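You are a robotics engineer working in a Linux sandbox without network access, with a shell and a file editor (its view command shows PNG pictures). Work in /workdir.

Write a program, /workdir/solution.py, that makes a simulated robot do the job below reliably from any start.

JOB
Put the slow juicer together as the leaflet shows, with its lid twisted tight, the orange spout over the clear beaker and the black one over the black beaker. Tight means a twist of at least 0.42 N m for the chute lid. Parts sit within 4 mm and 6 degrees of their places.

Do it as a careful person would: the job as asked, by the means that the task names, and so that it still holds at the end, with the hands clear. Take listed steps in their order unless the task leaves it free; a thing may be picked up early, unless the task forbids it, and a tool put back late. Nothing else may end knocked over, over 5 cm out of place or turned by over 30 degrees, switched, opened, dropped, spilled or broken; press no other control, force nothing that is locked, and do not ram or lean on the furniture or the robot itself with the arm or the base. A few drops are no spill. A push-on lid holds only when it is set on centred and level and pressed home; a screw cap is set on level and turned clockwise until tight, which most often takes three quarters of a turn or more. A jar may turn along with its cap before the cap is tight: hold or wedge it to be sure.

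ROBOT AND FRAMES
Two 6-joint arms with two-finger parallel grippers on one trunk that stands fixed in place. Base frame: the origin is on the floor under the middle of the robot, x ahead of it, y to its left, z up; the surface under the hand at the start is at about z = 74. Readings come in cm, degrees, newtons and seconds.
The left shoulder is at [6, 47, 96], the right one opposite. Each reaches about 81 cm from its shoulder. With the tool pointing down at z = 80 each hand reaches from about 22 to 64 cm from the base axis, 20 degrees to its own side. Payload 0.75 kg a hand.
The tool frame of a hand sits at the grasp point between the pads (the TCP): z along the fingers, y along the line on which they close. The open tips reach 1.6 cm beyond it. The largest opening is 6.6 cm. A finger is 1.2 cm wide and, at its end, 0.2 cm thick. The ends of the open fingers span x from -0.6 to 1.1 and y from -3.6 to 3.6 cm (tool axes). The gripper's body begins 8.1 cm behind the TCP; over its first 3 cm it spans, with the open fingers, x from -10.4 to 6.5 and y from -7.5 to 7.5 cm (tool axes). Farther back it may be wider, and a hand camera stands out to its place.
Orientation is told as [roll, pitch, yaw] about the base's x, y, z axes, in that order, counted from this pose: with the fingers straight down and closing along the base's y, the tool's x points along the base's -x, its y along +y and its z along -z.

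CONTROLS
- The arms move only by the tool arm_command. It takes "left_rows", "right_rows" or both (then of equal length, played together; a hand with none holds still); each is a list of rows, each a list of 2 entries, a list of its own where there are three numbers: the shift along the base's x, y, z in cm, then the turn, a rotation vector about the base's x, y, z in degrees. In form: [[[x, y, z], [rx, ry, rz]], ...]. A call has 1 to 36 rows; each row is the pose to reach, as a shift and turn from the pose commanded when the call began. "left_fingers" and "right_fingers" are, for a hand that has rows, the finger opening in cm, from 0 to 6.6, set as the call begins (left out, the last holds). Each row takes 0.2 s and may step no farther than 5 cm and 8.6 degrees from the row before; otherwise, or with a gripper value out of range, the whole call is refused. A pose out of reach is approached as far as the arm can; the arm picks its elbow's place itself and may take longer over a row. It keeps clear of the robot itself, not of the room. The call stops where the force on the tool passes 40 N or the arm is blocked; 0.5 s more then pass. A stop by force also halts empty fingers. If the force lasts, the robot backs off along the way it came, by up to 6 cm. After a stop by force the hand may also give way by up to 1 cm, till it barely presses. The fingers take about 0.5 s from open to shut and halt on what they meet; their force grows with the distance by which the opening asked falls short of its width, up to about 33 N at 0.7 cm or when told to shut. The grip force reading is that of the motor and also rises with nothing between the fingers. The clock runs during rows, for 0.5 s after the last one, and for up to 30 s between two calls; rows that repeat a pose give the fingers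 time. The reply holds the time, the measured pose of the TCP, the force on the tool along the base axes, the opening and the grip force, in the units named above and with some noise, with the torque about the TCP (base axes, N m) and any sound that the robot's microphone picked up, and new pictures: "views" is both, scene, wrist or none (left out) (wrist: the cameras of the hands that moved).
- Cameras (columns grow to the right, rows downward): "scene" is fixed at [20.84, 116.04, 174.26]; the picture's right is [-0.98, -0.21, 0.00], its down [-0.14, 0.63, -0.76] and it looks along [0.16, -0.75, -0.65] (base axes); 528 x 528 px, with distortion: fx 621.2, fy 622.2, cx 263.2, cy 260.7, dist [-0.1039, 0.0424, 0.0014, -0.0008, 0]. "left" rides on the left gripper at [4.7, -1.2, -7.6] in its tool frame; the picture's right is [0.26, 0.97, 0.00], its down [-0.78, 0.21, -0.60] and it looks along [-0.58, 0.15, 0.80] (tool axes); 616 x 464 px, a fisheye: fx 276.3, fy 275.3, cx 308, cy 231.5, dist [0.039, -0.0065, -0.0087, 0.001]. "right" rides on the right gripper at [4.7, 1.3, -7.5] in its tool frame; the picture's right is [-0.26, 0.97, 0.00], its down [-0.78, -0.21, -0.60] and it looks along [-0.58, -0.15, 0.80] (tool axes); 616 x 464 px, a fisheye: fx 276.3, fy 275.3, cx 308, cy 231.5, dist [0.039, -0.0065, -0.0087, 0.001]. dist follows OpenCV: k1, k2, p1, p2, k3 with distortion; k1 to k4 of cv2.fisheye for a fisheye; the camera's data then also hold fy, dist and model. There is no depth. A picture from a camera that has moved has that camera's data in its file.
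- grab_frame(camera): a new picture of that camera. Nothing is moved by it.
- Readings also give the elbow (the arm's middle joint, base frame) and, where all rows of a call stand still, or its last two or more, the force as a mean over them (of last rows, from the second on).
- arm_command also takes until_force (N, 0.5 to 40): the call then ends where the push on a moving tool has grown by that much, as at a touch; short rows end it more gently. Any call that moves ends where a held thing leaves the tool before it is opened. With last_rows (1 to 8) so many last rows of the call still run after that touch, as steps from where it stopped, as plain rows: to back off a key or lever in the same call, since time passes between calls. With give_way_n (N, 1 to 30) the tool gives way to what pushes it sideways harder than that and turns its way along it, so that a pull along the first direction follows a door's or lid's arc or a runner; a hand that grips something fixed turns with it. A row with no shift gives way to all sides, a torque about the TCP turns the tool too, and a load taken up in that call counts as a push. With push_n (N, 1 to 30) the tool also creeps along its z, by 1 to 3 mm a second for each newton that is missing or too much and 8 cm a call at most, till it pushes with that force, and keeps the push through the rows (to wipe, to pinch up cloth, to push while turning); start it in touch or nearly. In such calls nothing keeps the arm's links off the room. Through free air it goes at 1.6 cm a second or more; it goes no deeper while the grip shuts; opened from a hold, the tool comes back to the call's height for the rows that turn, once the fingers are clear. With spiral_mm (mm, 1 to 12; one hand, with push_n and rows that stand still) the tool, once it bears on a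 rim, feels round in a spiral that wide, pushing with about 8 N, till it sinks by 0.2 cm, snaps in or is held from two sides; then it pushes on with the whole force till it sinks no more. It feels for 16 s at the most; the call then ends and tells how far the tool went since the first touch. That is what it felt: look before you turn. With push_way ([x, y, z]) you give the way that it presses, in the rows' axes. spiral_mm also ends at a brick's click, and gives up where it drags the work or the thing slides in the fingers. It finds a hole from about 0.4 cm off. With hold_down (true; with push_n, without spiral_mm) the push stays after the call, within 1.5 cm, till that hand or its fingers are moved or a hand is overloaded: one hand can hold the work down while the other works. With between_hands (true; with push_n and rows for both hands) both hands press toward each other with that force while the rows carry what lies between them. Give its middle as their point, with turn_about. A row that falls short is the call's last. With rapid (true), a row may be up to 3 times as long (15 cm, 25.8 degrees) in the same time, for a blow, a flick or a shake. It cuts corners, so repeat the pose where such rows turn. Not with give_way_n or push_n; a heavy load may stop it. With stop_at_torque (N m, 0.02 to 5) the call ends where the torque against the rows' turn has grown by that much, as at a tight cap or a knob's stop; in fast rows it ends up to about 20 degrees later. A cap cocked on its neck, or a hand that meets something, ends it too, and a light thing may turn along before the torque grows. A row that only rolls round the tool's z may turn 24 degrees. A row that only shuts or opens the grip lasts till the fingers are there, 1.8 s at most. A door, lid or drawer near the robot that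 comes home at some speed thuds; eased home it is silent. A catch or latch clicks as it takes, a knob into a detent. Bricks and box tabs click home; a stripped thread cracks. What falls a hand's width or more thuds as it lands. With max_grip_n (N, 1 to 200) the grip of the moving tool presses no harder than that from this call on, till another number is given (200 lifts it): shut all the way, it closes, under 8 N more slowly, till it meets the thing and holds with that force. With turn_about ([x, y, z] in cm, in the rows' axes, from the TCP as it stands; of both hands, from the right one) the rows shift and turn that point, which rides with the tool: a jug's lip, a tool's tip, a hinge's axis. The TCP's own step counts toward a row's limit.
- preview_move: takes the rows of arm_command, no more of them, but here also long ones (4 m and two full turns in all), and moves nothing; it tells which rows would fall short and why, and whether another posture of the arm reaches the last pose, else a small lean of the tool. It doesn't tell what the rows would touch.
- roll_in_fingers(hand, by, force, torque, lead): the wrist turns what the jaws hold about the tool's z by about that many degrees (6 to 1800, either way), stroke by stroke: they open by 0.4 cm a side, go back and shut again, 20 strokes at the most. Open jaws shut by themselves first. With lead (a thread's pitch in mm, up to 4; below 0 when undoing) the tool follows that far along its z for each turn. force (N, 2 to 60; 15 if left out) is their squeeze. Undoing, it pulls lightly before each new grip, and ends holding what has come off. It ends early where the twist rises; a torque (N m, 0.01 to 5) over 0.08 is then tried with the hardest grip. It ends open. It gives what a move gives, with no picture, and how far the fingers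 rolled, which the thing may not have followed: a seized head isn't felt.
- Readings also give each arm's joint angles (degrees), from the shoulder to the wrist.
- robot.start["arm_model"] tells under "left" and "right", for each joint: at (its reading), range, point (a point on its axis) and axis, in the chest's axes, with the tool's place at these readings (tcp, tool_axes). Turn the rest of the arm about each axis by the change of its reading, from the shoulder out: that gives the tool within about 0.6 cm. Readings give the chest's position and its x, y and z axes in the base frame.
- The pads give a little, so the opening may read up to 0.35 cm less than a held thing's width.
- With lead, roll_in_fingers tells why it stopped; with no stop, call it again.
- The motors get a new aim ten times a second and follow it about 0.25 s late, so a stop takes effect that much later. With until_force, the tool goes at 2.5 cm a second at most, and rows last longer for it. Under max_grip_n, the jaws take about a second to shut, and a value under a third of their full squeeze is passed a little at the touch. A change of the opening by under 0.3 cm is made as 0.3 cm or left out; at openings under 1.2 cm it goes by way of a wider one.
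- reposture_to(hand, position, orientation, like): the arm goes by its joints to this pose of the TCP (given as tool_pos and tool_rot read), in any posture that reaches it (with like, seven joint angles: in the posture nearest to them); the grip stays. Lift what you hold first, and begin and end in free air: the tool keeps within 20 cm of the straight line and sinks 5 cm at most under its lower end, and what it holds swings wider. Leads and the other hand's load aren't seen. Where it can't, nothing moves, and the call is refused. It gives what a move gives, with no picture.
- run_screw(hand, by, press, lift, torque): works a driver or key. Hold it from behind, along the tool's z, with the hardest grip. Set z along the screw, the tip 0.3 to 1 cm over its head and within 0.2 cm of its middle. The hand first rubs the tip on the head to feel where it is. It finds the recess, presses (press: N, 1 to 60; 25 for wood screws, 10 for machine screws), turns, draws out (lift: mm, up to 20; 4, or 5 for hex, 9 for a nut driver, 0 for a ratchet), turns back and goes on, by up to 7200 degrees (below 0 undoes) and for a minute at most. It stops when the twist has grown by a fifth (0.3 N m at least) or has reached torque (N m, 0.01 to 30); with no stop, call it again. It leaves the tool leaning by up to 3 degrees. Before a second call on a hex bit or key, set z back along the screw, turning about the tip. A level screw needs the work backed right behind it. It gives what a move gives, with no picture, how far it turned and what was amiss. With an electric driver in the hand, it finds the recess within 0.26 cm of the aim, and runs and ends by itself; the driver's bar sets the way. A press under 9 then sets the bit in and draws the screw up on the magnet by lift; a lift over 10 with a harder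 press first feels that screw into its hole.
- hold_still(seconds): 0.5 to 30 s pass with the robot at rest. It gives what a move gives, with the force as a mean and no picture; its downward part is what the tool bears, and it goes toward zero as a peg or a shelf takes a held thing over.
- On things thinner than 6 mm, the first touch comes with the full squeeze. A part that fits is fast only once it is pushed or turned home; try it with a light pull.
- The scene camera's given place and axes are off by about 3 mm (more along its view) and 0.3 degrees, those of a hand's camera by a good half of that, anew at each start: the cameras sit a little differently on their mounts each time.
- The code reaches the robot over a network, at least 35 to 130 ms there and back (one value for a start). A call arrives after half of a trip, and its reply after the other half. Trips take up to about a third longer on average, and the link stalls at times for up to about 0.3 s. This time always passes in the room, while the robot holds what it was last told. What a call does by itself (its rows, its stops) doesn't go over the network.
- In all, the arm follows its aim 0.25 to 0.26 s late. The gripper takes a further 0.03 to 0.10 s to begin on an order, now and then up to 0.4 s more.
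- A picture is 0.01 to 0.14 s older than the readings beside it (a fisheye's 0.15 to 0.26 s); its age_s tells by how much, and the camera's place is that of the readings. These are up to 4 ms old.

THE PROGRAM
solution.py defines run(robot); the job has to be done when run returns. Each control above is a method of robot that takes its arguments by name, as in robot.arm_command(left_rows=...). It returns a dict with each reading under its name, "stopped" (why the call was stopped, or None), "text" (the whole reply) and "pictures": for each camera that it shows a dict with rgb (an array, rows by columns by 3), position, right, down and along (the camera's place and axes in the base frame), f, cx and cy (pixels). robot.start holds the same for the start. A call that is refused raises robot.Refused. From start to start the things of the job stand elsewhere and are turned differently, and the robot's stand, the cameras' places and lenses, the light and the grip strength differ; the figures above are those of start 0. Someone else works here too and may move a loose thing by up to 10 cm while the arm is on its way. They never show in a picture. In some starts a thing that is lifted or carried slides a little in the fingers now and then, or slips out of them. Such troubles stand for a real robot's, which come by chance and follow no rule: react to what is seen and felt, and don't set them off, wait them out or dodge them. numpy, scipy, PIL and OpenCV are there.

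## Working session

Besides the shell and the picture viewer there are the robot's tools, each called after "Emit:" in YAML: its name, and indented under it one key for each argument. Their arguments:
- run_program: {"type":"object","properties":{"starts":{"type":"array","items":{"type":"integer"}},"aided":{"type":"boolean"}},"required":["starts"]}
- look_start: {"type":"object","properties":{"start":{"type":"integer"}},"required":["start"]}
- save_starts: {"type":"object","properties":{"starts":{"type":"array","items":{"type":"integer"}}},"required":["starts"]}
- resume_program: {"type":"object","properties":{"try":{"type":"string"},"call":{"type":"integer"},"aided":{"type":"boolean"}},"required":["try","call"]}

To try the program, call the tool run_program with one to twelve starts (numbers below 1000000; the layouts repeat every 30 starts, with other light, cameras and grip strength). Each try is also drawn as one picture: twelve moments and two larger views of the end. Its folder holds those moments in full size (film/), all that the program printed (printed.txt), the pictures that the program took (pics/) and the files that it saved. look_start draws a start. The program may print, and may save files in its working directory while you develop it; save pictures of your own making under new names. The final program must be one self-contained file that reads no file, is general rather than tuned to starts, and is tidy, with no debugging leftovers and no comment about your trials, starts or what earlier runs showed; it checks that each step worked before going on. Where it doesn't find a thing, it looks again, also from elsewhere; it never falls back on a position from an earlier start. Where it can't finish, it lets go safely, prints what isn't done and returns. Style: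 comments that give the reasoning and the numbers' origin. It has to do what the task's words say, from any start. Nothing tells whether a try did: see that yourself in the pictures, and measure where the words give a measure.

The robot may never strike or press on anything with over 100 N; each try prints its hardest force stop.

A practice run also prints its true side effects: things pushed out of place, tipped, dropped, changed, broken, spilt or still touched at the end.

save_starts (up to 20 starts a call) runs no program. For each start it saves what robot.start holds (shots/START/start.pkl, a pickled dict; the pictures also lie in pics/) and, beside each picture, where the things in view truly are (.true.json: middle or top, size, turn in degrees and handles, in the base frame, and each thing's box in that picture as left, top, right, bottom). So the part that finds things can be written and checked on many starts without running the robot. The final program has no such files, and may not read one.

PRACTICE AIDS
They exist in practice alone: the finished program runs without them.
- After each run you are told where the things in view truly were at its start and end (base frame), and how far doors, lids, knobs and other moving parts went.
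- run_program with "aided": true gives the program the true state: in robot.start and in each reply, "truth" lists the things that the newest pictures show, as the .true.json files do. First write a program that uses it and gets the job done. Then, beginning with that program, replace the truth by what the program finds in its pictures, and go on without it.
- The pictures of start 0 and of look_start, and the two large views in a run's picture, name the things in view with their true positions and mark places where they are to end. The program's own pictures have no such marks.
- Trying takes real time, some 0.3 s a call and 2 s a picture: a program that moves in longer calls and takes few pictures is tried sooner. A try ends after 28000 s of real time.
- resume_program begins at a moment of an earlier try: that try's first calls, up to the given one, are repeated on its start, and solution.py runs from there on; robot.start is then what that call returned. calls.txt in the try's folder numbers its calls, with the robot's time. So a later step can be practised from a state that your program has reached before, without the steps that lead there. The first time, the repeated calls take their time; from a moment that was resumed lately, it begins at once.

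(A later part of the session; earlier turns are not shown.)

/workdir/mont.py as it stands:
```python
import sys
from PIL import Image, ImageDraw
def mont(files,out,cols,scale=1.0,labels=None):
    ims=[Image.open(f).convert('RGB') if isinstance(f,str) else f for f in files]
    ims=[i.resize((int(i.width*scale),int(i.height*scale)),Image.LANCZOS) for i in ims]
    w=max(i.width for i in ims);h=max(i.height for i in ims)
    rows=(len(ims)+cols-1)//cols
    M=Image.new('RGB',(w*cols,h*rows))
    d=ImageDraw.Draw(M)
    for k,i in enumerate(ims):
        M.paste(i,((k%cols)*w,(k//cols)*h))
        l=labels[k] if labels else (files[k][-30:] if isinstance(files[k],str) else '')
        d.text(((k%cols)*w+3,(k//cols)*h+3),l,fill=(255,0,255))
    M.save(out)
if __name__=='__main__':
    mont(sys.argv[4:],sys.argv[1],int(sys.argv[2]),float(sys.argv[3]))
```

```bash
cd /workdir; cat src/d_view.py src/e_world.py
```

```text
# ---------------------------------------------------------------- pictures

BINS = 8  # edges are told apart by their direction, in steps of 180 / BINS degrees


def camera_pose(picture):
    u, _, vt = np.linalg.svd(np.array([picture["right"], picture["down"], picture["along"]]).T)
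    return pose(picture["position"], u @ vt)


class View:
    """A picture of a hand's camera: its edges and colours, less what the fingers hide."""

    def __init__(self, picture, arm):
        self.arm = arm
        self.focus = np.array([picture["f"], picture["fy"]])
        self.middle = np.array([picture["cx"], picture["cy"]])
        self.bend = np.r_[picture["dist"][3::-1], 1]
        self.rgb = cv2.GaussianBlur(np.asarray(picture["rgb"], np.float32), (0, 0), 0.8)
        self.size = np.array(self.rgb.shape[1::-1])
        self.free = self.find_free()
        self.gaps = self.find_edges()
        self.colours = self.find_colours()

    def project(self, points):
        """Pixels of points in the camera's frame, by OpenCV's fisheye model."""
        off = np.hypot(points[..., 0], points[..., 1]) + 1e-9
        angle = np.minimum(np.arctan2(off, points[..., 2]), 1.5)
        scale = angle * np.polyval(self.bend, angle * angle) / off
        return points[..., :2] * scale[..., None] * self.focus + self.middle

    def at(self, image, pixels, *layer):
        """An image's values at pixels; outside, those of its rim, which counts as hidden."""
        index = np.clip(pixels + 0.5, 0, self.size - 1).astype(int)
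        return image[(*layer, index[..., 1], index[..., 0])]

    def find_free(self):
        free = np.zeros(self.rgb.shape[:2], np.uint8)
        cv2.circle(free, self.middle.astype(int).tolist(), int(self.size[0] / 2), 1, -1)
        free[[0, -1]] = free[:, [0, -1]] = 0
        for side in (-1, 1):
            sections = finger_sections(self.arm.width, side, np.linspace(1.7, -8, 20))
            corners = self.project(apply(inverse(self.arm.mount), sections)).astype(np.int32)
            for pair in zip(corners, corners[1:]):
                cv2.fillConvexPoly(free, cv2.convexHull(np.vstack(pair)), 0)
        # The camera sits up to 2 mm off its given place, some 6 px at the fingers.
        return cv2.erode(free, cv2.getStructuringElement(cv2.MORPH_ELLIPSE, (15, 15))) > 0

    def find_edges(self):
        """For each direction, every pixel's distance to the nearest edge that runs so."""
        dx, dy = (cv2.Sobel(self.rgb, cv2.CV_32F, *d, scale=1 / 8) for d in ((1, 0), (0, 1)))
        xx, yy, xy = (dx * dx).sum(2), (dy * dy).sum(2), (dx * dy).sum(2)
        angle = 0.5 * np.arctan2(2 * xy, xx - yy)
        # Contrast is taken relative to brightness, so that edges in the shade count too.
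        strength = np.sqrt(xx + yy) * 250 / (self.rgb.mean(2) + 120)
        self.faint = max(3.5, 3.5 * np.percentile(strength[self.free], 35))
        gx, gy = ((20 * strength * f(angle)).astype(np.int16) for f in (np.cos, np.sin))
        edge = (cv2.Canny(gx, gy, 20 * self.faint, 32 * self.faint, L2gradient=True) > 0)
        edge &= self.free
        step = angle * BINS / np.pi
        return np.array([cv2.distanceTransform(
            (~edge | (abs((step - k + BINS / 2) % BINS - BINS / 2) > 1)).astype(np.uint8),
            cv2.DIST_L2, 3) for k in range(BINS)])

    def offsets(self, pixels, normals, reach):
        """How far along each normal the nearest edge lies, to a fraction of a pixel."""
        steps = np.arange(-reach - 1.5, reach + 1.6, 0.5)
        across = pixels[:, None] + steps[:, None] * normals[:, None]
        along = normals[:, None, ::-1] * [1, -1]
        strip = np.mean([cv2.remap(self.rgb, (across + k * along).astype(np.float32), None,
                                   cv2.INTER_LINEAR) for k in (-1.5, 0, 1.5)], axis=0)
        slope = np.linalg.norm(strip[:, 4:] - strip[:, :-4], axis=2) / 2
        before, here, after = slope[:, :-2], slope[:, 1:-1], slope[:, 2:]
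        contrast = here * 250 / (strip[:, 3:-3].mean(2) + 120) / self.faint
        peak = (here >= before) & (here > after) & (contrast > 0.8)
        worth = peak * np.minimum(contrast, 4) * np.exp(-(steps[3:-3] / reach) ** 2)
        best = np.arange(len(pixels)), worth.argmax(1)
        fine = (before - after)[best] / np.minimum((before + after - 2 * here)[best], -1e-6)
        return np.where(peak.any(1), steps[3:-3][best[1]] + fine / 4, np.inf)

    def find_colours(self):
        """Names each pixel's colour. Cast and brightness differ from camera to camera and
        across a picture, so all is taken relative to the yellow of the table near by."""
        small = self.rgb[::4, ::4]
        red, green, blue = np.moveaxis(small, 2, 0)
        yellow = (self.free[::4, ::4] & (np.minimum(red, green) > 1.12 * blue)
                  & (green > 0.75 * red)) * (green / 255) ** 4
        sums = cv2.GaussianBlur(np.dstack([small, np.ones_like(red)]) * yellow[..., None],
                                (0, 0), 10)
        sums += 0.02 * sums.mean((0, 1)) + 1e-6 * np.float32([190, 180, 120, 1])
        top = cv2.resize(sums[..., :3] / sums[..., 3:], self.size)
        red, green, blue = np.moveaxis((self.rgb + 10) / (top + 10), 2, 0)
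        warm, cold = np.log(red / green), np.log(blue / green)
        # The bounds lie between the values that the parts show in all kinds of light.
        return np.select(
            [~self.free, warm > 0.68, (warm > 0.22) & (cold < -0.15), warm > 0.22,
             green < 0.44, cold > 0.07, cold > -0.3],
            [UNSEEN, RED, ORANGE, OTHER, DARK, PALE, TOP], OTHER)

    def share_of(self, colour, points):
        """The share of points (camera frame) that have a colour, and the share that show."""
        found = self.at(self.colours, self.project(points))
        shown = (found != UNSEEN).mean(-1)
        return (found == colour).mean(-1) / np.maximum(shown, 0.3), shown


class Match:
    """A part's edges fitted to a picture, from a guess of its pose in the camera's frame.

    step: from the guess to the fitted pose; weight: the inverse of its covariance;
    share: how many of the edges that should show were found; count: how many should.
    """

    def __init__(self, view, shape, guess, spread, others=()):
        self.view, self.shape, self.guess = view, shape, guess
        self.others = [(other, inverse(place)) for other, place in others]
        self.prior = np.linalg.inv(spread)
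        self.step, self.weight = np.zeros(6), np.zeros((6, 6))
        self.share = self.sharp = self.count = self.shown = 0
        if self.search(np.linalg.cholesky(spread)):
            self.refine()
        self.pose = guess @ nudge(self.step)

    def sample(self):
        """Pixels and normals of the edges in sight, and how the pixels move with the step."""
        place = self.guess @ nudge(self.step)
        eye = inverse(place)[:3, 3]
        points, tangents = self.shape.outline(eye)
        own = ~self.shape.hides(eye, points)
        points, tangents = points[own], tangents[own]
        seen = apply(place, points)
        pixels = self.view.project(seen)
        keep = self.view.at(self.view.free, pixels)
        for other, back in self.others:
            keep[keep] = ~other.hides(back[:3, 3], apply(back, seen[keep]))
        self.count, self.shown = keep.sum(), keep.mean()
        points, tangents, pixels = points[keep], tangents[keep], pixels[keep]
        way = unit(self.view.project(apply(place, points + 0.01 * tangents)) - pixels)
        moves = [self.view.project(apply(self.guess @ nudge(self.step + small), points)) - pixels
                 for small in 0.01 * np.eye(6)]
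        return pixels, way[:, ::-1] * [1, -1], np.stack(moves, axis=2) / 0.01

    def search(self, root):
        """Tries many poses, then more around the best, each round finer than the last."""
        dice = np.random.default_rng(0)
        kept = np.zeros((1, 6))
        for scale in (1.3, 0.6, 0.3, 0.15, 0.07):
            pixels, normals, moves = self.sample()
            if self.count < 12:
                return False
            few = slice(None, None, self.count // 120 + 1)
            pixels, normals, moves = pixels[few], normals[few], moves[few]
            bins = np.round(np.arctan2(normals[:, 1], normals[:, 0]) * BINS / np.pi).astype(int)
            slack = np.sqrt(((np.einsum("ni,nij->nj", normals, moves) @ root) ** 2).sum(1).mean())
            slack = np.clip(0.35 * scale * slack, 1.2, 8)
            tries = np.r_[kept, kept[dice.integers(len(kept), size=700)]
                          + scale * dice.standard_normal((700, 6)) @ root.T]
            moved = pixels + ((tries - self.step) @ moves.reshape(-1, 6).T).reshape(
                len(tries), -1, 2)
            gaps = self.view.at(self.view.gaps, moved, bins % BINS)
            # A full match is worth about as much as a step of ten standard deviations.
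            worth = (50 * (1 / (1 + (gaps / slack) ** 2)).mean(1)
                     - 0.5 * ((tries @ self.prior) * tries).sum(1))
            kept = tries[np.argsort(-worth)[:int(6 + 20 * scale)]]
            self.step = kept[0]
        return True

    def refine(self):
        """Gauss-Newton steps on the edges' distances; those far off count for little."""
        for reach in (4, 3, 2.5, 2):
            pixels, normals, moves = self.sample()
            if self.count < 12:
                self.share = 0
                return
            offsets = self.view.offsets(pixels, normals, reach)
            self.share = np.mean(abs(offsets) < 1.5)
            bins = np.round(np.arctan2(normals[:, 1], normals[:, 0]) * BINS / np.pi).astype(int)
            self.sharp = np.mean(self.view.at(self.view.gaps, pixels, bins % BINS) < 1.6)
            found = np.isfinite(offsets)
            rows, offsets = np.einsum("ni,nij->nj", normals, moves)[found], offsets[found]
            # Neighbouring points err alike, so each is given a standard deviation of 1.5 px.
            weighted = rows.T / (1 + (2.5 * offsets / reach) ** 2) / 1.5**2
            self.weight = weighted @ rows
            self.pull = weighted @ offsets + self.weight @ self.step
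            self.step = np.linalg.solve(self.weight + self.prior, self.pull)

    def holds(self):
        """A true fit finds two thirds of its edges or more; clutter gives about half."""
        return self.count >= 25 and self.shown > 0.3 and self.share + self.sharp > (1.0 if self.shape is SHAPES['auger'] else 1.25)

    def likeness(self):
        """How much this looks like the part standing free: edges, colour, table all round."""
        view, (colour, points) = self.view, self.shape.mark
        if self.shown < 0.7 or self.count < 20:
            return 0.0
        inside = view.share_of(colour, apply(self.pose, points))[0]
        pixels = view.project(apply(self.pose, self.shape.edges[:, :3]))
        ways = circle(1, 0, 40)[:, :2]
        around = view.at(view.colours, pixels[(pixels @ ways.T).argmax(0)] + 4 * ways)
        around = (around == TOP).sum() / max((around != UNSEEN).sum(), 28)
        return self.share * np.sqrt(self.sharp * inside * around)


# ---------------------------------------------------------------- where things are

TABLE = 74.0
GRID = np.dstack(np.broadcast_arrays(*np.mgrid[16:90:0.6, -70:82:0.6], TABLE))
FLAT = np.array([0, 0, 0.03, 0.2, 0.2, 0])  # how truly a part stands on the table


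class Thing:
    """A part. Its pose is kept relative to its holder: an arm, the base, or None (the room)."""

    def __init__(self, name, slot):
        self.name, self.shape, self.slot = name, SHAPES[name], slot
        self.holder = self.local = None


class World:
    """A Kalman filter over the parts' poses and the arms' errors.

    The hands truly lie degrees away from where they are read, nearly as if each joint had a
    fixed offset. Every fitted part tells of these offsets, and of its camera's mounting.
    """

    def __init__(self, arms):
        self.arms = arms
        slots = (slice(k, k + 6) for k in itertools.count(0, 6))
        self.joints = {arm: next(slots) for arm in arms}
        self.mounts = {arm: next(slots) for arm in arms}
        self.things = {name: Thing(name, next(slots)) for name in SHAPES}
        self.mean = np.zeros(next(slots).start)
        self.cover = np.zeros((len(self.mean),) * 2)
        self.last = {arm: arm.q for arm in arms}
        self.bare = np.zeros(GRID.shape[:2], bool)
        for arm in arms:
            self.loosen(self.joints[arm], [1.2, 1.0, 1.2, 3.0, 2.5, 2.5])
            self.loosen(self.mounts[arm], [0.12, 0.12, 0.15, 0.2, 0.2, 0.2])

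    def loosen(self, slot, deviations):
        self.cover[slot, slot] += np.diag(np.square(deviations))

    def put(self, thing, place, deviations, holder=None):
        """Forgets where a thing was and takes it to be at this pose."""
        thing.holder = holder
        thing.local = inverse(self.frame(holder)) @ place
        self.mean[thing.slot] = self.cover[thing.slot] = self.cover[:, thing.slot] = 0
        self.loosen(thing.slot, deviations)

    def frame(self, what, mean=None):
        """The true pose of a thing or of an arm's tool."""
        mean = self.mean if mean is None else mean
        if what is None:
            return np.eye(4)
        if what in self.joints:
            return what.forward(what.q + mean[self.joints[what]])
        return self.frame(what.holder, mean) @ what.local @ nudge(mean[what.slot])

    def camera(self, arm, mean=None):
        mean = self.mean if mean is None else mean
        return self.frame(arm, mean) @ arm.mount @ nudge(mean[self.mounts[arm]])

    def joints_for(self, arm, tool):
        """The readings at which the tool truly has this pose, or None."""
        q = arm.backward(tool)
        return None if q is None else q - self.mean[self.joints[arm]]

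    def known(self):
        return [thing for thing in self.things.values() if thing.local is not None]

    def drift(self, arm):
        """The offsets change a little with the posture: some 0.3 degrees over a long move."""
        travel = np.abs(arm.q - self.last[arm]).max()
        self.loosen(self.joints[arm], np.full(6, 0.02 + 0.03 * np.sqrt(travel)))
        self.last[arm] = arm.q

    def expect(self, arm, thing):
        """A thing's pose before a camera, and how it changes with the filter's state."""
        def seen(mean):
            return inverse(self.camera(arm, mean)) @ self.frame(thing, mean)

        guess = seen(self.mean)
        slots, link = [self.mounts[arm], self.joints[arm]], thing
        while isinstance(link, Thing):
            slots, link = slots + [link.slot], link.holder
        change = np.zeros((6, len(self.mean)))
        for k in np.r_[tuple(slots)]:
            mean = self.mean.copy()
            mean[k] += 0.01
            change[:, k] = step_of(inverse(guess) @ seen(mean)) / 0.01
        return guess, change

    def in_the_way(self, arm, thing, guess):
        """The other things that may hide some of it, with their poses before the camera."""
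        def bearing(shape, place):
            middle = apply(place, UP * shape.height / 2)
            size = np.hypot(shape.reach, shape.height / 2) / np.linalg.norm(middle)
            return unit(middle), np.arcsin(min(size, 1))

        back, others = inverse(self.camera(arm)), []
        way, size = bearing(thing.shape, guess)
        for other in self.known():
            place = back @ self.frame(other)
            other_way, other_size = bearing(other.shape, place)
            if other is not thing and np.arccos(min(way @ other_way, 1)) < size + other_size:
                others.append((other.shape, place))
        return others

    def match(self, view, thing, spread=None):
        """Fits a thing where the filter expects it, within its doubt or the given spread."""
        guess, change = self.expect(view.arm, thing)
        if spread is None:
            spread = change @ self.cover @ change.T + self.noise(thing, guess)
        if not thing.shape.keys:
            spread = spread.copy()
            spread[5] = spread[:, 5] = 0
            spread[5, 5] = 1e-4
        match = Match(view, thing.shape, guess, spread, self.in_the_way(view.arm, thing, guess))
        match.change = change
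        return match

    @staticmethod
    def noise(thing, guess):
        """What a fit is off by at best: half a pixel sideways, and in range what half a pixel
        makes of the part's apparent size (the lens has some 276 px to the radian)."""
        eye = inverse(guess)[:3, 3] - UP * thing.shape.height / 2
        pixel = np.linalg.norm(eye) / 276
        noise = np.diag(np.square([0.02 + pixel / 2] * 3 + [0.3 + 25 * pixel / thing.shape.reach] * 3))
        noise[:3, :3] += np.outer(eye, eye) * (pixel / 2 / thing.shape.reach) ** 2
        return noise

    def learn(self, thing, match):
        """The filter's update, in information form since a fit may leave some ways open."""
        change = match.change
        spread = change @ self.cover @ change.T + self.noise(thing, match.guess)
        gain = self.cover @ change.T @ np.linalg.inv(np.eye(6) + match.weight @ spread)
        self.mean = self.mean + gain @ match.pull
        cover = self.cover - gain @ match.weight @ change @ self.cover
        self.cover = (cover + cover.T) / 2

    def candidates(self, view, thing):
        """The few places on the table at which a thing's colour shows best."""
        back = inverse(self.camera(view.arm))
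        colour, points = thing.shape.mark
        around = circle(thing.shape.radius + 1.3, points[:, 2].mean(), 16)
        near = view.share_of(colour, apply(back, GRID[:, :, None] + points[::6]))[0] > 0.3
        inside, shown = view.share_of(colour, apply(back, GRID[near][:, None] + points))
        outside = view.share_of(colour, apply(back, GRID[near][:, None] + around))[0]
        worth = np.zeros(near.shape)
        worth[near] = (inside - 0.8 * outside) * (shown > 0.6)
        worth = cv2.GaussianBlur(worth, (0, 0), 0.7)
        for other in self.known():
            if other is not thing and other.holder not in self.arms:
                for x, radius, _ in other.shape.bulk:
                    apart = np.linalg.norm(GRID - apply(self.frame(other), (x, 0, 0)), axis=2)
                    worth[apart < radius + thing.shape.radius / 2] = 0
        peaks = (worth == maximum_filter(worth, 7)) & (worth > 0.25)
        return [back @ pose(place) for place in GRID[peaks][np.argsort(-worth[peaks])[:5]]]

    def keyed(self, view, thing, guess):
        """The guess, turned so that the keys' colours agree; the base faces the robot."""
        now = heading((self.camera(view.arm) @ guess)[:, 0])
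        turns = np.arange(-160, -19, 5) if thing.name == "base" else np.arange(0, 360, 6)
        worth = np.array([sum(np.prod(view.share_of(
            colour, apply(guess @ pose(axes=about_z(a - now)), key[:, :3])))
            for colour, key in thing.shape.keys) for a in turns])
        best = heading(sum(toward(a) for a in turns[worth > worth.max() - 0.15]))
        return guess @ pose(axes=about_z(best - now))

    def spot(self, view, thing):
        """The best fit of a thing anywhere on the table in this picture, or None."""
        fits = []
        for guess in self.candidates(view, thing):
            # The colour places it to a cm across the view; the camera's pose may be degrees
            # off, which also makes the range doubtful by some per cent.
            eye = inverse(guess)[:3, 3]
            spread = np.diag([0.7, 0.7, 0.7, 3, 3, 7 if thing.shape.keys else 0.01]) ** 2
            spread[:3, :3] += np.outer(eye, eye) * 0.05**2
            for _ in range(2):
                if thing.shape.keys:
                    guess = self.keyed(view, thing, guess)
                fit = Match(view, thing.shape, guess, spread, self.in_the_way(view.arm, thing, guess))
                guess = fit.pose
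            fits.append(fit)
        return max(fits, key=Match.likeness, default=None)

    def adopt(self, view, thing, fit):
        """Takes a thing to stand on the table where it was spotted."""
        camera = self.camera(view.arm)
        place = camera @ fit.pose
        ray = place[:3, 3] - camera[:3, 3]
        foot = camera[:3, 3] + ray * (TABLE - camera[2, 3]) / ray[2]
        self.put(thing, pose(foot, about_z(heading(place[:, 0]))), FLAT + [3, 3, 0, 0, 0, 5])
        fit.guess, fit.change = self.expect(view.arm, thing)
        fit.pull = fit.weight @ step_of(inverse(fit.guess) @ fit.pose)
        self.learn(thing, fit)

    def read(self, view, wanted=()):
        """Learns from all known things that show, looks for those that are not where they were
        and for the wanted ones, and gives the fits that held, by thing."""
        self.drift(view.arm)
        fits, missed = {}, [thing for thing in wanted if thing.local is None]
        for thing in sorted(self.known(), key=lambda t: (t.holder in self.arms, -t.shape.reach)):
            if thing.holder in self.arms and thing.holder is not view.arm:
                continue
            fit = self.match(view, thing)
            if fit.holds():
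                self.learn(thing, fit)
                fits[thing] = fit
            elif thing.holder is None and (fit.shown > 0.6 or thing in wanted):
                missed.append(thing)
        while missed:
            # The likest first: it then keeps a similar part from being taken for it.
            found = {thing: self.spot(view, thing) for thing in missed}
            found = {t: fit for t, fit in found.items() if fit and fit.likeness() > 0.56}
            missed = sorted(found, key=lambda thing: found[thing].likeness())
            if missed:
                thing = missed.pop()
                self.adopt(view, thing, found[thing])
                fits[thing] = found[thing]
        self.map_table(view)
        return fits

    def map_table(self, view):
        """Notes where bare table shows."""
        pixels = view.project(apply(inverse(self.camera(view.arm)), GRID))
        self.bare |= view.at(view.colours, pixels) == TOP
```

```bash
cd /workdir; cat src/f_plan.py src/g_hand.py src/h_job.py
```

```text
# ---------------------------------------------------------------- grips and free space

class Grip:
    """How a part is held, and where it belongs on the base.

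    seat: its place in the base's frame; on: the part that centres it, if not the base
    depth: how far under its top the fingers reach
    width: its thickness there; gap: the opening with which the fingers come and go
    wall: the radius of the wall that they pinch; without it they take it across
    entry: how far over its seat it first meets the things around it
    drop: how far over its seat it is let go, where the fingers can't follow it down
    """

    def __init__(self, seat, depth, width, gap, tilts, entry, on="base", wall=0, drop=0, force=200):
        self.on = on
        self.seat, self.depth, self.width, self.gap = pose(seat), depth, width, gap
        self.tilts, self.entry, self.wall, self.drop, self.force = tilts, entry, wall, drop, force

    def holds(self, shape):
        """The tool's poses on the part, for a hand that comes along the part's x."""
        for tilt in self.tilts:
            # The part of a finger below the top is centred on the line of touch. Its end
            # is 0.9 cm wide, and its lower edge rises 11 degrees less than the tool's axis.
            depth = self.depth if self.wall else min(self.depth, 2.0) / 2
            behind = depth * np.tan(np.radians(tilt + 11))
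            ahead = 0.9 * np.cos(np.radians(tilt))
            sag = ((behind + ahead) / 2) ** 2 / (2 * self.wall) if self.wall else 0
            axes = tool_axes(0, tilt)
            for side in (-1, 1) if self.wall else (0,):
                corner = [(behind - ahead) / 2, side * (self.wall - sag / 2),
                          shape.height - self.depth]
                yield tilt, pose(corner - axes @ [0.8, 0, 1.65], axes)


class ConeGrip(Grip):
    """The funnel's wall slopes at 45 degrees, so the fingers close across it at that angle."""

    def holds(self, shape):
        for roll in (-90, 90):
            axes = tool_axes(0, 45) @ about_z(roll)
            rim = np.array([-self.wall, 0, shape.height - 0.1])
            yield 45, pose(rim + axes @ [-0.25, 0, self.depth - 1.65], axes)


STEEP = (10, 20, 30, 38, 45, 51, 56)
# In the leaflet's order. Heights: the tray's seats at 1.0, the chamber's floor 0.3 over the
# deck and its rim 7.5, the lid's chute 5.7 over that rim.
GRIPS = {
    "pulp beaker": Grip((-SEAT, 0, 1.2), 2.6, 5.9, OPEN, STEEP[1:], entry=0.6),
    "juice beaker": Grip((SEAT, 0, 1.2), 2.6, 5.9, OPEN, STEEP[1:], entry=0.6),
    "seal": Grip((0, 0, DECK), 0.8, 3.1, 4.8, STEEP[:5], entry=4.0, force=5),
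    "chamber": Grip((0, 0, DECK), 2.0, 0.5, 2.4, STEEP, entry=4.0, wall=4.9),
    "cage": Grip((0, 0, DECK + 0.4), 0.95, 0.5, 2.0, STEEP, entry=7.3, on="chamber", wall=4.35, drop=1.9),
    "strainer": Grip((0, 0, DECK + 0.4), 0.95, 0.5, 2.0, STEEP, entry=7.3, wall=3.9, drop=1.4),
    "auger": Grip((0, 0, DECK + 0.9), 1.3, 1.46, 3.4, STEEP, entry=6.7),
    "lid": Grip((0, 0, DECK + 6.9), 3.0, 4.8, OPEN, STEEP, entry=1.0, on="chamber"),
    "funnel": ConeGrip((0, 0, DECK + 11.9), 1.7, 0.3, 2.0, (), entry=1.7, on="lid", wall=4.5),
    "pusher": Grip((0, 0, DECK + 8.6), 1.7, 2.7, 4.4, STEEP, entry=6.8, on="lid"),
}
BACK = 7.0  # the hand looks at a part from this far back along the fingers


def backed(tool, distance):
    return shifted(tool, -distance * tool[:3, 2])


class Space:
    """What one hand, with what it holds, has to keep clear of. All is told in balls (hand)
    and upright cylinders (things)."""

    def __init__(self, world, arm, opening, held=None, absent=(), touch=()):
        """held: a shape and its pose in the tool's frame; touch: things that the finger tips
        and the held part may come to, as they then may to the table."""
        self.world, self.arm = world, arm
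        levels = np.array([1.7, 0, -1.6, -3.3, -4.4, -5.5, -7])
        fingers = np.hstack([finger_sections(opening, side, levels) for side in (-1, 1)])
        near = fingers[:2].reshape(-1, 3)
        if held:
            near = np.r_[near, apply(held[1], held[0].skin)]
        # The gripper's rail, its two cameras and its body, within the given outer measures.
        body = [(x, y, -8.4, 1.4) for x in (-1.3, 1.3) for y in np.linspace(-6.3, 6.3, 7)]
        body += [(5.0, 1.2 * arm.sign, -8.8, 2.0), (-8.0, 0, -11.5, 3.0), (-4.5, 0, -12, 3.0),
                 (0, 0, -13, 4.2), (0, 0, -17, 4.2), (0, 0, -21, 4.2)]
        points = np.r_[near, fingers[2:].reshape(-1, 3)]
        self.balls = np.r_[np.c_[points, np.zeros(len(points))], body]
        self.radii = np.r_[self.balls[:, 3], [4.0] * 4]
        self.near = (np.arange(len(self.radii)) < len(near)) & bool(touch)
        columns = [(*apply(world.frame(thing), (x, 0, top)), radius, thing in touch)
                   for thing in world.known()
                   if thing.holder not in world.arms and thing not in absent
                   for x, radius, top in thing.shape.bulk]
        self.columns = np.array(columns or [(0, 0, 0, 0, 0)])
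        self.spared = self.near[:, None] & (self.columns[:, 4] > 0)
        base = world.things["base"]
        self.base = world.frame(base)[:3, 3] if base.local is not None else np.array([99, 0, 0])

    def clearance(self, q):
        """The least distance at these joint readings; below 0 something would touch."""
        elbow, wrist, axes = self.arm.links(q + self.world.mean[self.world.joints[self.arm]])
        points = np.r_[self.balls[:, :3] @ axes.T + wrist + HAND * axes[:, 2],
                       np.linspace(wrist, elbow, 5)[1:]]
        x, y, z = points.T
        cx, cy, top, radius, _ = self.columns.T
        things = np.maximum(np.hypot(x[:, None] - cx, y[:, None] - cy) - radius, z[:, None] - top)
        # The robot's own platform, and the leaflet, which leans back behind the base.
        platform = np.maximum(x - 18, z - 85)
        leaflet = np.max([0.89 * (self.base[0] + 15 - x) + 0.45 * (z - TABLE), z - TABLE - 27,
                          abs(y - self.base[1] - 23) - 30], axis=0)
        apart = np.min([np.where(self.spared, 99, things).min(1), platform,
                        np.where(self.near, 99, np.minimum(z - TABLE, leaflet))], axis=0)
        return (apart - self.radii).min()

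    def cost(self, tools):
        """How awkward it is to pass through these poses; infinite where it can't be done."""
        postures = [self.world.joints_for(self.arm, tool) for tool in tools]
        room = min(self.arm.room(q) for q in postures)
        if room < 0:
            return np.inf
        clearance = min(self.clearance(q) for q in postures)
        if clearance < 0.3:
            return np.inf
        return (max(0, 3 - room / 5) ** 2 + 2 * max(0, 2.0 - clearance) ** 2
                + (((postures[0][3:] - [0, 65, 0]) / [60, 45, 150]) ** 2).sum())

    def route(self, start, goal):
        """Postures from one to another, a row apart, over whatever is between them."""
        def raised(q, up, back):
            tool = self.arm.forward(q)
            way = unit((tool[:3, 3] - self.arm.shoulder) * [1, 1, 0])
            return self.arm.backward(shifted(tool, up * UP - back * way))

        margin = min(2.5, self.clearance(start) - 0.2, self.clearance(goal) - 0.2)
        high = [self.arm.forward(q)[2, 3] for q in (start, goal)]
        best = (-np.inf, None)
        for over, back in itertools.product((None, 0, 4, 8, 13, 19, 26), (0, 6, -6, 14)):
            ways = [start, goal]
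            if over is not None:
                ways[1:1] = [raised(q, max(high) + over - z, back) for q, z in zip(ways, high)]
            if (over is None and back) or any(self.arm.room(q) < -2 for q in ways[1:-1]):
                continue
            path = self.arm.paced(ways)
            least = min(self.clearance(q) for q in path)
            if least >= margin:
                return path
            best = max(best, (least, path), key=lambda pair: pair[0])
        if best[0] < min(margin, 0.5):
            raise Trouble("no free way for the %s hand" % self.arm.side)
        return best[1]


class Leg:
    """One carry: an arm takes a thing with the tool at `hold` on it and sets it down, turned
    by `spin`, at a `spot` on the table or, without one, on its seat."""

    def __init__(self, cost, arm=None, hold=None, spin=None, spot=None):
        self.cost, self.arm, self.hold, self.spin, self.spot = cost, arm, hold, spin, spot


class Planner:
    """Chooses arm, tilt and directions. The hand keeps its tilt from taking a part to setting
    it down, so that the part stays upright; a round part may arrive turned any way."""

    TURNS = np.arange(0, 360, 10)

    def __init__(self, world):
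        self.world = world

    def stack(self):
        base = self.world.things["base"]
        return [base] + [t for t in self.world.known() if t.holder is base and "beaker" not in t.name]

    def seat(self, thing):
        grip, things = GRIPS[thing.name], self.world.things
        base, on = self.world.frame(things["base"]), things[grip.on]
        off = apply(inverse(base) @ self.world.frame(on), UP * on.shape.height)
        return base @ shifted(grip.seat, off * [1, 1, 0])

    def costs(self, arm, thing, hold, place, final):
        """The cost of a hold at a place, for each turn of the hand about the part's axis."""
        grip = GRIPS[thing.name]
        touch = [thing] + (self.stack() if final and "beaker" not in thing.name else [])
        empty = Space(self.world, arm, grip.gap, absent=[thing], touch=touch)
        costs = []
        for angle in self.TURNS:
            tool = place @ pose(UP * grip.drop * final, about_z(angle)) @ hold
            lift = grip.entry - grip.drop + 1.5 if final else 3.0
            costs.append(empty.cost([tool, backed(tool, BACK), shifted(tool, UP * lift)]))
        return np.array(costs)

    def ends(self, thing, place, final):
        """All ways to have a thing in hand at a place: {(arm, hold's number): costs}."""
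        return {(arm, k): self.costs(arm, thing, hold, place, final) + ((tilt - 30) / 25) ** 2
                for arm in self.world.arms
                for k, (tilt, hold) in enumerate(GRIPS[thing.name].holds(thing.shape))
                if np.linalg.norm(place[:3, 3] - arm.shoulder) < 90}

    def join(self, thing, taking, setting, spot=None):
        """The best leg between two places, given the ways at each; it may cost infinity."""
        holds = [hold for _, hold in GRIPS[thing.name].holds(thing.shape)]
        best = Leg(np.inf)
        for arm, k in taking.keys() & setting.keys():
            first, second = taking[arm, k], setting[arm, k]
            i = np.argmin(first + second if thing.shape.keys else first)
            j = i if thing.shape.keys else np.argmin(second)
            if first[i] + second[j] < best.cost:
                best = Leg(first[i] + second[j], arm, pose(axes=about_z(self.TURNS[i])) @ holds[k],
                           pose(axes=about_z(self.TURNS[j] - self.TURNS[i])), spot)
        return best

    def free_spots(self, thing):
        """Bare places on the table with room for a thing, the roomiest and handiest first."""
        bare = self.world.bare.copy()
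        here = np.linalg.norm(GRID - self.world.frame(thing)[:3, 3], axis=2)
        bare |= here < thing.shape.reach + 1
        room = 0.6 * cv2.distanceTransform(np.pad(bare, 1).astype(np.uint8), cv2.DIST_L2, 5)[1:-1, 1:-1]
        for other in self.world.known():
            for x, radius, _ in other.shape.bulk if other is not thing else ():
                middle = apply(self.world.frame(other), (x, 0, 0))
                room = np.minimum(room, np.linalg.norm((GRID - middle)[..., :2], axis=2) - radius)
        far = np.max([np.linalg.norm(GRID - arm.shoulder, axis=2) for arm in self.world.arms], 0)
        spare = room - thing.shape.reach
        worth = np.where((spare > 1.5) & (GRID[..., 0] > 26), np.minimum(spare, 6) - 0.25 * far, -np.inf)
        while np.isfinite(worth.max()):
            spot = GRID[np.unravel_index(worth.argmax(), worth.shape)]
            worth[np.linalg.norm(GRID - spot, axis=2) < 6] = -np.inf
            yield spot

    def next_leg(self, thing):
        """Straight to its seat if a hand can; else to a place on the table from which one can."""
        place, seat = self.world.frame(thing), self.seat(thing)
        taking, setting = self.ends(thing, place, False), self.ends(thing, seat, True)
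        best = self.join(thing, taking, setting)
        cost = best.cost - 10  # a second carry is worth avoiding
        for spot in itertools.islice(self.free_spots(thing), 8):
            if cost < 6:
                break
            between = self.ends(thing, pose(spot), False)
            for shift in range(0, len(self.TURNS), 2) if thing.shape.keys else (0,):
                turned = {way: np.roll(costs, -shift) for way, costs in between.items()}
                first = self.join(thing, taking, turned, pose(spot, about_z(self.TURNS[shift])))
                both = first.cost + self.join(thing, turned, setting).cost
                if both < cost:
                    best, cost = first, both
        if not np.isfinite(best.cost):
            raise Trouble("no hand can bring the %s to its place" % thing.name)
        return best


# ---------------------------------------------------------------- moving and looking

class Hand:
    """An arm in terms of true poses, as the filter knows them."""

    def __init__(self, arm, world):
        self.arm, self.world = arm, world

    @property
    def tool(self):
        return self.world.frame(self.arm)

    @property
    def held(self):
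        return next((t for t in self.world.known() if t.holder is self.arm), None)

    def in_hand(self):
        return inverse(self.tool) @ self.world.frame(self.held)

    def space(self, **exceptions):
        held = self.held and (self.held.shape, self.in_hand())
        return Space(self.world, self.arm, self.arm.width if held else OPEN, held, **exceptions)

    def posture(self, tool):
        q = self.world.joints_for(self.arm, tool)
        if self.arm.room(q) < -9:
            raise Trouble("the %s hand can't reach there" % self.arm.side)
        return q

    def play(self, path, **options):
        reply = self.arm.follow(path, **options)
        if reply["stopped"]:
            raise Trouble("the %s hand was stopped: %s" % (self.arm.side, reply["stopped"]))

    def travel(self, tool, **options):
        """Goes to a pose through free space."""
        self.play(self.space().route(self.arm.q, self.posture(tool)), **options)

    def line(self, tool, pace=1.5):
        """Postures along a straight line, so many cm apart, the last step shorter."""
        start = self.tool
        step = step_of(inverse(start) @ tool)
        rows = int(max(np.linalg.norm(step[:3]) / pace, np.linalg.norm(step[3:]) / 4)) + 1
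        shares = np.r_[np.arange(1, rows + 1) / (rows + 0.3), 1] if rows > 1 else [1]
        return [self.posture(start @ nudge(share * step)) for share in shares]

    def straight(self, tool, pace=1.5, **options):
        self.play(self.line(tool, pace), **options)

    def miss(self, tool, point):
        """From where a point of the tool is to where it would be at this pose."""
        return apply(tool, point) - apply(self.tool, point)

    def step(self, tool, point):
        self.play([self.arm.short_step(self.posture(tool), point)], lead=0.85)

    def settle(self, tool, within, point=(0, 0, 1)):
        """Friction leaves the hand a mm or three off; small steps take up the rest."""
        for _ in range(5):
            if np.linalg.norm(self.miss(tool, point) * [1, 1, 0.5]) < within:
                break
            self.step(tool, point)

    def fingers(self, opening, **options):
        self.arm.follow([self.arm.q], fingers=opening, **options)

    def look(self, wanted=()):
        """A picture is up to 0.26 s old, so the hand first stands still for longer."""
        self.arm.read(self.arm.robot.hold_still(seconds=0.5))
        picture = self.arm.robot.grab_frame(camera=self.arm.side)["pictures"][self.arm.side]
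        self.view = View(picture, self.arm)
        if self.held:
            self.world.loosen(self.held.slot, [0.1, 0.1, 0.1, 1.5, 1.5, 1.5])
        return self.world.read(self.view, wanted)

    def park(self):
        out = -self.arm.sign
        if np.linalg.norm(self.tool[:3, 3] - [30, out * 50, 108]) > 5:
            self.travel(pose([30, out * 50, 108], tool_axes(0, 0)))


# ---------------------------------------------------------------- the job

# Lookouts 34 cm over the table, as (x, y towards the hand's own side, azimuth inwards, tilt).
# The camera's clear part of the picture covers some 50 by 20 cm from there.
LOOKOUTS = [(35, 14, 35, 3), (50, 24, 15, 12), (50, 42, 0, 8), (36, 38, 0, 0)]


class Job:
    def __init__(self, robot):
        arms = [Arm(robot, "left"), Arm(robot, "right")]
        self.world = World(arms)
        self.planner = Planner(self.world)
        self.hands = {arm: Hand(arm, self.world) for arm in arms}
        self.things = self.world.things
        for arm in arms:
            self.world.read(View(robot.start["pictures"][arm.side], arm), self.things.values())

    def hand(self, arm):
        """An arm's hand, with the other one out of its way."""
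        for other, hand in self.hands.items():
            if other is not arm:
                hand.park()
        return self.hands[arm]

    def survey(self):
        for arm in self.hands:
            hand, out = self.hands[arm], -arm.sign
            for x, y, azimuth, tilt in LOOKOUTS:
                hand.travel(pose([x, out * y + 5, TABLE + 34], tool_axes(-out * azimuth, tilt)))
                hand.look(self.things.values())

    def take(self, thing, leg):
        """Grips a thing and lifts it. False if it is no longer where the plan had it."""
        hand, grip, world = self.hand(leg.arm), GRIPS[thing.name], self.world
        planned = world.frame(thing)
        hand.travel(backed(planned @ leg.hold, BACK), fingers=OPEN)
        for distance in (2.5, 0):
            world.loosen(thing.slot, [0.25, 0.25, 0, 0, 0, 1.5 * bool(thing.shape.keys)])
            if thing not in hand.look([thing]):
                raise Trouble("the %s is not where it was" % thing.name)
            moved = step_of(inverse(planned) @ world.frame(thing))
            if np.linalg.norm(moved[:3]) > 2 or abs(moved[5]) > 12:
                hand.straight(backed(planned @ leg.hold, BACK))
                return False
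            tool = backed(world.frame(thing) @ leg.hold, distance)
            hand.straight(tool, pace=1.5 if distance else 0.9,
                          fingers=max(grip.gap, 4.0) if distance else grip.gap)
        hand.settle(tool, 0.15)
        hand.fingers(0, max_grip_n=grip.force)
        world.put(thing, world.frame(thing), [0.25, 0.25, 0.2, 3, 3, 4], holder=leg.arm)
        hand.straight(shifted(hand.tool, 3 * UP))
        return True

    def aim(self, hand, leg, height):
        """The tool's pose with the held thing upright, so high over where it is to go."""
        goal = self.planner.seat(hand.held) if leg.spot is None else leg.spot
        return shifted(goal, height * UP) @ leg.spin @ inverse(hand.in_hand())

    def set_down(self, thing, leg):
        hand, grip, world = self.hands[leg.arm], GRIPS[thing.name], self.world
        entry, drop = (grip.entry, grip.drop) if leg.spot is None else (0, 0)
        if thing not in hand.look():
            raise Trouble("the %s does not show in the hand" % thing.name)
        over = self.aim(hand, leg, entry + 3)
        hand.travel(shifted(over, -4 * over[:3, 2] * [1, 1, 0]))
        hand.look()
        hand.straight(self.aim(hand, leg, entry + 1.2))
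        hand.look()
        foot = hand.in_hand()[:3, 3]
        hand.straight(self.aim(hand, leg, entry + 0.5))
        hand.settle(self.aim(hand, leg, entry + 0.5), 0.1, foot)
        height = entry + 0.5
        while height > drop - 0.25:
            height = max(height - 0.6, drop - 0.25)
            tool = self.aim(hand, leg, height)
            hand.step(tool, foot)
            print("   down %.2f" % height, hand.miss(tool, foot), hand.arm.force)
            if hand.miss(tool, foot)[2] < -0.9:
                break
        if thing.name == "lid" and leg.spot is None:
            self.twist(hand, thing)
        hand.fingers(grip.gap, max_grip_n=200)
        if leg.spot is None:
            world.put(thing, self.planner.seat(thing) @ leg.spin, [0.15, 0.15, 0.2, 1.5, 1.5, 3], self.things["base"])
        else:
            world.put(thing, leg.spot @ leg.spin, FLAT + [0.3, 0.3, 0, 0, 0, 4])
        hand.straight(backed(hand.tool, 3), pace=0.8)
        hand.straight(backed(hand.tool, BACK - 3), fingers=OPEN)
        hand.look()

    def fit(self, thing):
        for _ in range(4):
            leg = self.planner.next_leg(thing)
            if self.take(thing, leg):
                self.set_down(thing, leg)
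                if leg.spot is None:
                    return
```

```bash
cd /workdir; cat src/dbg.py src/e5.py dev.py replay.py
```

```text
# ================= development hooks
import pickle, traceback
np.set_printoptions(precision=2, suppress=True, linewidth=200, floatmode='fixed')
TN={'juice beaker':'juice beaker','pulp beaker':'pulp beaker','seal':'shaft seal','chamber':'juicing chamber','cage':'wiper cage','strainer':'strainer cone','auger':'auger','funnel':'feed funnel','pusher':'food pusher','lid':'chute lid','base':'slow juicer base'}
class Spy:
    def __init__(s, robot):
        s.r=robot; s.start=robot.start; s.Refused=robot.Refused; s.n=0; s.truth={t['name']:t for t in robot.start.get('truth',[])}; s.now={}; s.t=0
    def __getattr__(s, name):
        def call(**kw):
            rep=getattr(s.r,name)(**kw); s.n+=1; s.t=rep.get('t',s.t); s.last=rep
            if rep.get('stopped'): print('  [%d] STOPPED'%s.n, rep['stopped'])
            for k in rep:
                if 'reach' in k or 'sound' in k or 'hear' in k: print('  [%d] NOTE'%s.n,k,rep[k])
            if name=='grab_frame':
                s.picture=rep['pictures'][kw['camera']]; s.now={t['name']:t for t in rep.get('truth',[])}; s.truth.update(s.now)
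            return rep
        return call
def freeze(world):
    name=lambda h: None if h is None else getattr(h,'side',None) or h.name
    return dict(mean=world.mean.copy(),cover=world.cover.copy(),bare=np.packbits(world.bare),q={a.side:(a.q.copy(),a.width,a.lag.copy(),a.mount,world.last[a]) for a in world.arms},things={n:(name(t.holder),t.local) for n,t in world.things.items()})
def thaw(world,st):
    arms={a.side:a for a in world.arms}; world.mean=st['mean'].copy(); world.cover=st['cover'].copy(); world.bare=np.unpackbits(st['bare'])[:world.bare.size].reshape(world.bare.shape)>0
    for s,(q,w,lag,mount,last) in st['q'].items(): a=arms[s]; a.q,a.width,a.lag,a.mount=q,w,lag,mount; world.last[a]=last
    for n,(h,l) in st['things'].items(): world.things[n].holder=arms.get(h) or world.things.get(h); world.things[n].local=l
def true_foot(spy,n):
    t=spy.truth.get(TN[n]); return None if t is None else np.array(t['centre'])
FOCUS=[None]
_read=World.read
def read(self,view,wanted=()):
    spy=view.arm.robot; st=freeze(self); fits=_read(self,view,wanted)
    if isinstance(spy,Spy) and spy.n:
        pickle.dump(dict(state=st,side=view.arm.side,picture=spy.picture,truth=spy.now,wanted=[t.name for t in wanted],focus=FOCUS[0]),open('look%03d.pkl'%spy.n,'wb'))
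        out='  [%d] t%.0f look %s:'%(spy.n,spy.t,view.arm.side[0])+' '.join('%s%.0f/%.0f'%(t.name[:4],100*f.share,100*f.sharp) for t,f in fits.items() if t.holder is not None or t.name in('base',FOCUS[0]))
        th=self.things.get(FOCUS[0]); b=self.things['base']
        if th is not None and th.local is not None and b.local is not None:
            mid=lambda t:apply(self.frame(t),UP*t.shape.height/2)
            rel=mid(th)-mid(b); out+=' | rel %s lean %.1f'%(rel+UP*6.75,lean(self.frame(th)))
            if TN[th.name] in spy.now and TN['base'] in spy.truth:
                t=spy.now[TN[th.name]]; out+=' err %s truelean %s'%(rel-(np.array(t['centre'])-true_foot(spy,'base')),t['tilt'])
                if th.shape.keys: out+=' yaw %.1f/%s'%(heading(self.frame(th)[:,0]),t['yaw'])
            if th.holder is view.arm: out+=' w%.2f'%view.arm.width
        print(out)
    return fits
World.read=read
_next=Planner.next_leg
def next_leg(self,thing):
    leg=_next(self,thing); FOCUS[0]=thing.name; t0=self.world.frame(thing)@leg.hold; t1=(self.seat(thing) if leg.spot is None else leg.spot)@leg.spin@leg.hold
    print('== [%d] %s: %s tilt %d az %d>%d cost %.1f %s'%(leg.arm.robot.n,thing.name,leg.arm.side,round(180-lean(t0)),heading(t0[:,2]),heading(t1[:,2]),leg.cost,'' if leg.spot is None else leg.spot[:2,3]))
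    pickle.dump(dict(freeze(self.world),truth=leg.arm.robot.truth),open('state%03d.pkl'%leg.arm.robot.n,'wb'))
    return leg
Planner.next_leg=next_leg

MOVES=[]
_follow=Arm.follow
def follow(self,path,fingers=None,lead=1.0,**kw):
    q0,l0=self.q.copy(),self.lag.copy(); rows,lag=self.rows(path[:36],lead); r=_follow(self,path,fingers,lead,**kw)
    pickle.dump(dict(n=self.robot.n,side=self.side,q0=q0,lag0=l0,path=np.array(path),lead=lead,lag1=lag,row=rows[-1],q=self.q.copy(),force=self.force,torque=self.torque,width=self.width,grip=r.get(self.side+'_finger_force'),stopped=r['stopped'],short=any('reach' in k for k in r),kw=kw),open('moves.pkl','ab'))
    return r
Arm.follow=follow
def resumed(robot,run,call):
    spy=Spy(robot); now=robot.start; spy.start=pickle.load(open('/workdir/shots/0/start.pkl','rb')); job=Job(spy); spy.n=call
    st=pickle.load(open('/workdir/runs/%s/state%03d.pkl'%(run,call),'rb')); thaw(job.world,st); spy.truth=st.get('truth',{})
    return job
def twist(self, hand, thing):
    robot=hand.arm.robot; grip=GRIPS['lid']; arm=hand.arm
    hand.look()
    place=pose(self.world.frame(thing)[:3,3])
    tilt=round(180-lean(hand.tool)); hold=min(grip.holds(thing.shape),key=lambda h:abs(h[0]-tilt))[1]
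    costs=self.planner.costs(arm,thing,hold,place,True); print(np.round(costs))
    now=heading(hand.tool[:,2]); ok=[a for a in range(-80,81,10) if costs[int(round((now+a)/10))%36]<12]; hi,lo=round(now,-1)+max(ok),round(now,-1)+min(ok); print('range',hi,lo)
    total=0
    for stroke in range(9):
        if stroke:
            hand.fingers(OPEN); self.world.put(thing,place,[.1,.1,.15,1,1,1],self.things['base'])
            hand.play([hand.posture(place@pose(axes=about_z(a))@hold) for a in np.r_[np.arange(now,hi,6.),hi]]); now=hi
            hand.look(); place=pose(self.world.frame(thing)[:3,3]); hand.settle(place@pose(axes=about_z(hi))@hold,.15); hand.fingers(0)
            self.world.put(thing,place,[.1,.1,.15,1,1,1],arm)
        start=hand.tool; first=now
        while now>lo+5:
            to=max(now-15,lo); q=[hand.posture(shifted(place,-.1*UP)@pose(axes=about_z(a-first))@inverse(place)@start) for a in np.linspace(now,to,5)[1:]]
            r=arm.follow(q,stop_at_torque=0.6); total+=now-to; now=to
            print('  turned',round(total),'lagging %.1f'%(heading(hand.tool[:,2])-to),'z %.2f'%self.world.frame(thing)[2,3],'F',arm.force,'T',arm.torque)
            if r['stopped'] or abs(arm.torque[2])>.9: print(r['text']); hand.look(); return
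        hand.look(); print('  chamber',robot.now.get('juicing chamber'),robot.now.get('chute lid'))
Job.twist=twist
def run(robot):
    job=resumed(robot,'010_start30',228)
    for n in ['auger','lid','funnel','pusher']:
        job.fit(job.things[n])
    for h in job.hands.values(): h.park()
import pickle,glob,time,sys,numpy as np,cv2
from PIL import Image
from lib import *
from mont import mont
np.set_printoptions(precision=2,suppress=True,linewidth=200,floatmode='fixed')
TN={'juice beaker':'juice beaker','pulp beaker':'pulp beaker','seal':'shaft seal','chamber':'juicing chamber','cage':'wiper cage','strainer':'strainer cone','auger':'auger','funnel':'feed funnel','pusher':'food pusher','lid':'chute lid','base':'slow juicer base'}
class Fake:
    def __init__(s,st): s.start=st
def truth_of(st,log):
    T={t['name']:t for t in st.get('truth',[])}
    for e in log:
        for t in e['rep'].get('truth',[]): T.setdefault(t['name'],t)
    return {n:pose(np.r_[T[m]['centre'][:2],74],about_z(T[m]['yaw'])) for n,m in TN.items() if m in T}
def draw(view,items,S=2,crop=True,pad=14,gamma=.75):
    im=cv2.resize(view.rgb,None,fx=S,fy=S,interpolation=cv2.INTER_CUBIC).clip(0,255); im=(255*(im/255.)**gamma).astype(np.uint8); U=[]
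    for m in items:
        px,n,_=m.sample()
        if len(px)==0: continue
        off=view.offsets(px,n,2); U.append(px)
        for u,o in zip(px,off): cv2.circle(im,(int((u[0]+.5)*S*16-8),int((u[1]+.5)*S*16-8)),14,(0,255,255) if abs(o)<1.5 else (255,0,255),-1,cv2.LINE_AA,4)
    if crop and U:
        U=np.vstack(U); lo=np.maximum(U.min(0)-pad,0).astype(int)*S; hi=(U.max(0)+pad).astype(int)*S; im=im[lo[1]:hi[1],lo[0]:hi[0]]
    return Image.fromarray(im[::-1,::-1])
def fit_size(im,n):
    k=n/max(im.size); return im.resize((max(1,int(im.width*k)),max(1,int(im.height*k))),Image.LANCZOS)
PAL=np.array([(60,0,60),(0,160,0),(240,230,150),(0,0,0),(120,180,255),(255,0,0),(255,140,0)],np.uint8)
from dev import *
import lib
_src=open('src/dbg.py').read(); exec(_src[_src.index('def freeze'):_src.index('def true_foot')])
_st=pickle.load(open('shots/0/start.pkl','rb'))
def load(f):
    L=pickle.load(open(f,'rb')); arms=[Arm(Fake(_st),s) for s in('left','right')]; W=World(arms); thaw(W,L['state'])
    a=arms[L['side']=='right']; v=View(L['picture'],a); return L,W,a,v
def show(f,names=None,crop=True,size=390,S=2):
    L,W,a,v=load(f); ms=[]; lab=f[-7:-4]
    orig=W.match; seen={}
    def match(view,th,*k,**kw): seen[th]=orig(view,th,*k,**kw); return seen[th]
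    W.match=match; fits=W.read(v,[W.things[n] for n in L['wanted']])
    for th,m in seen.items():
        if (names and th.name in names) or (not names and (th.name==L['focus'] or (not crop and m.count>10))):
            m=fits.get(th,m); ms.append(m); lab+=' %s%.0f/%.0f%s'%(th.name[:4],100*m.share,100*m.sharp,'' if th in fits else '!')
    im=draw(v,ms,S=S,crop=crop,pad=25)
    if not crop: im=im.crop((40*S,130*S,576*S,464*S))
    return fit_size(im,size),lab
if __name__=='__main__':
    d=glob.glob('runs/%s*'%sys.argv[1])[0]; out=[]
    for a in sys.argv[2:]:
        n=int(a.rstrip('f')); out.append(show('%s/look%03d.pkl'%(d,n),crop=not a.endswith('f'),size=520 if any(x.endswith('f') for x in sys.argv[2:]) else 380))
    mont([o[0] for o in out],'v/a.png',3 if out[0][0].width>400 else 4,1,labels=[o[1] for o in out])
```

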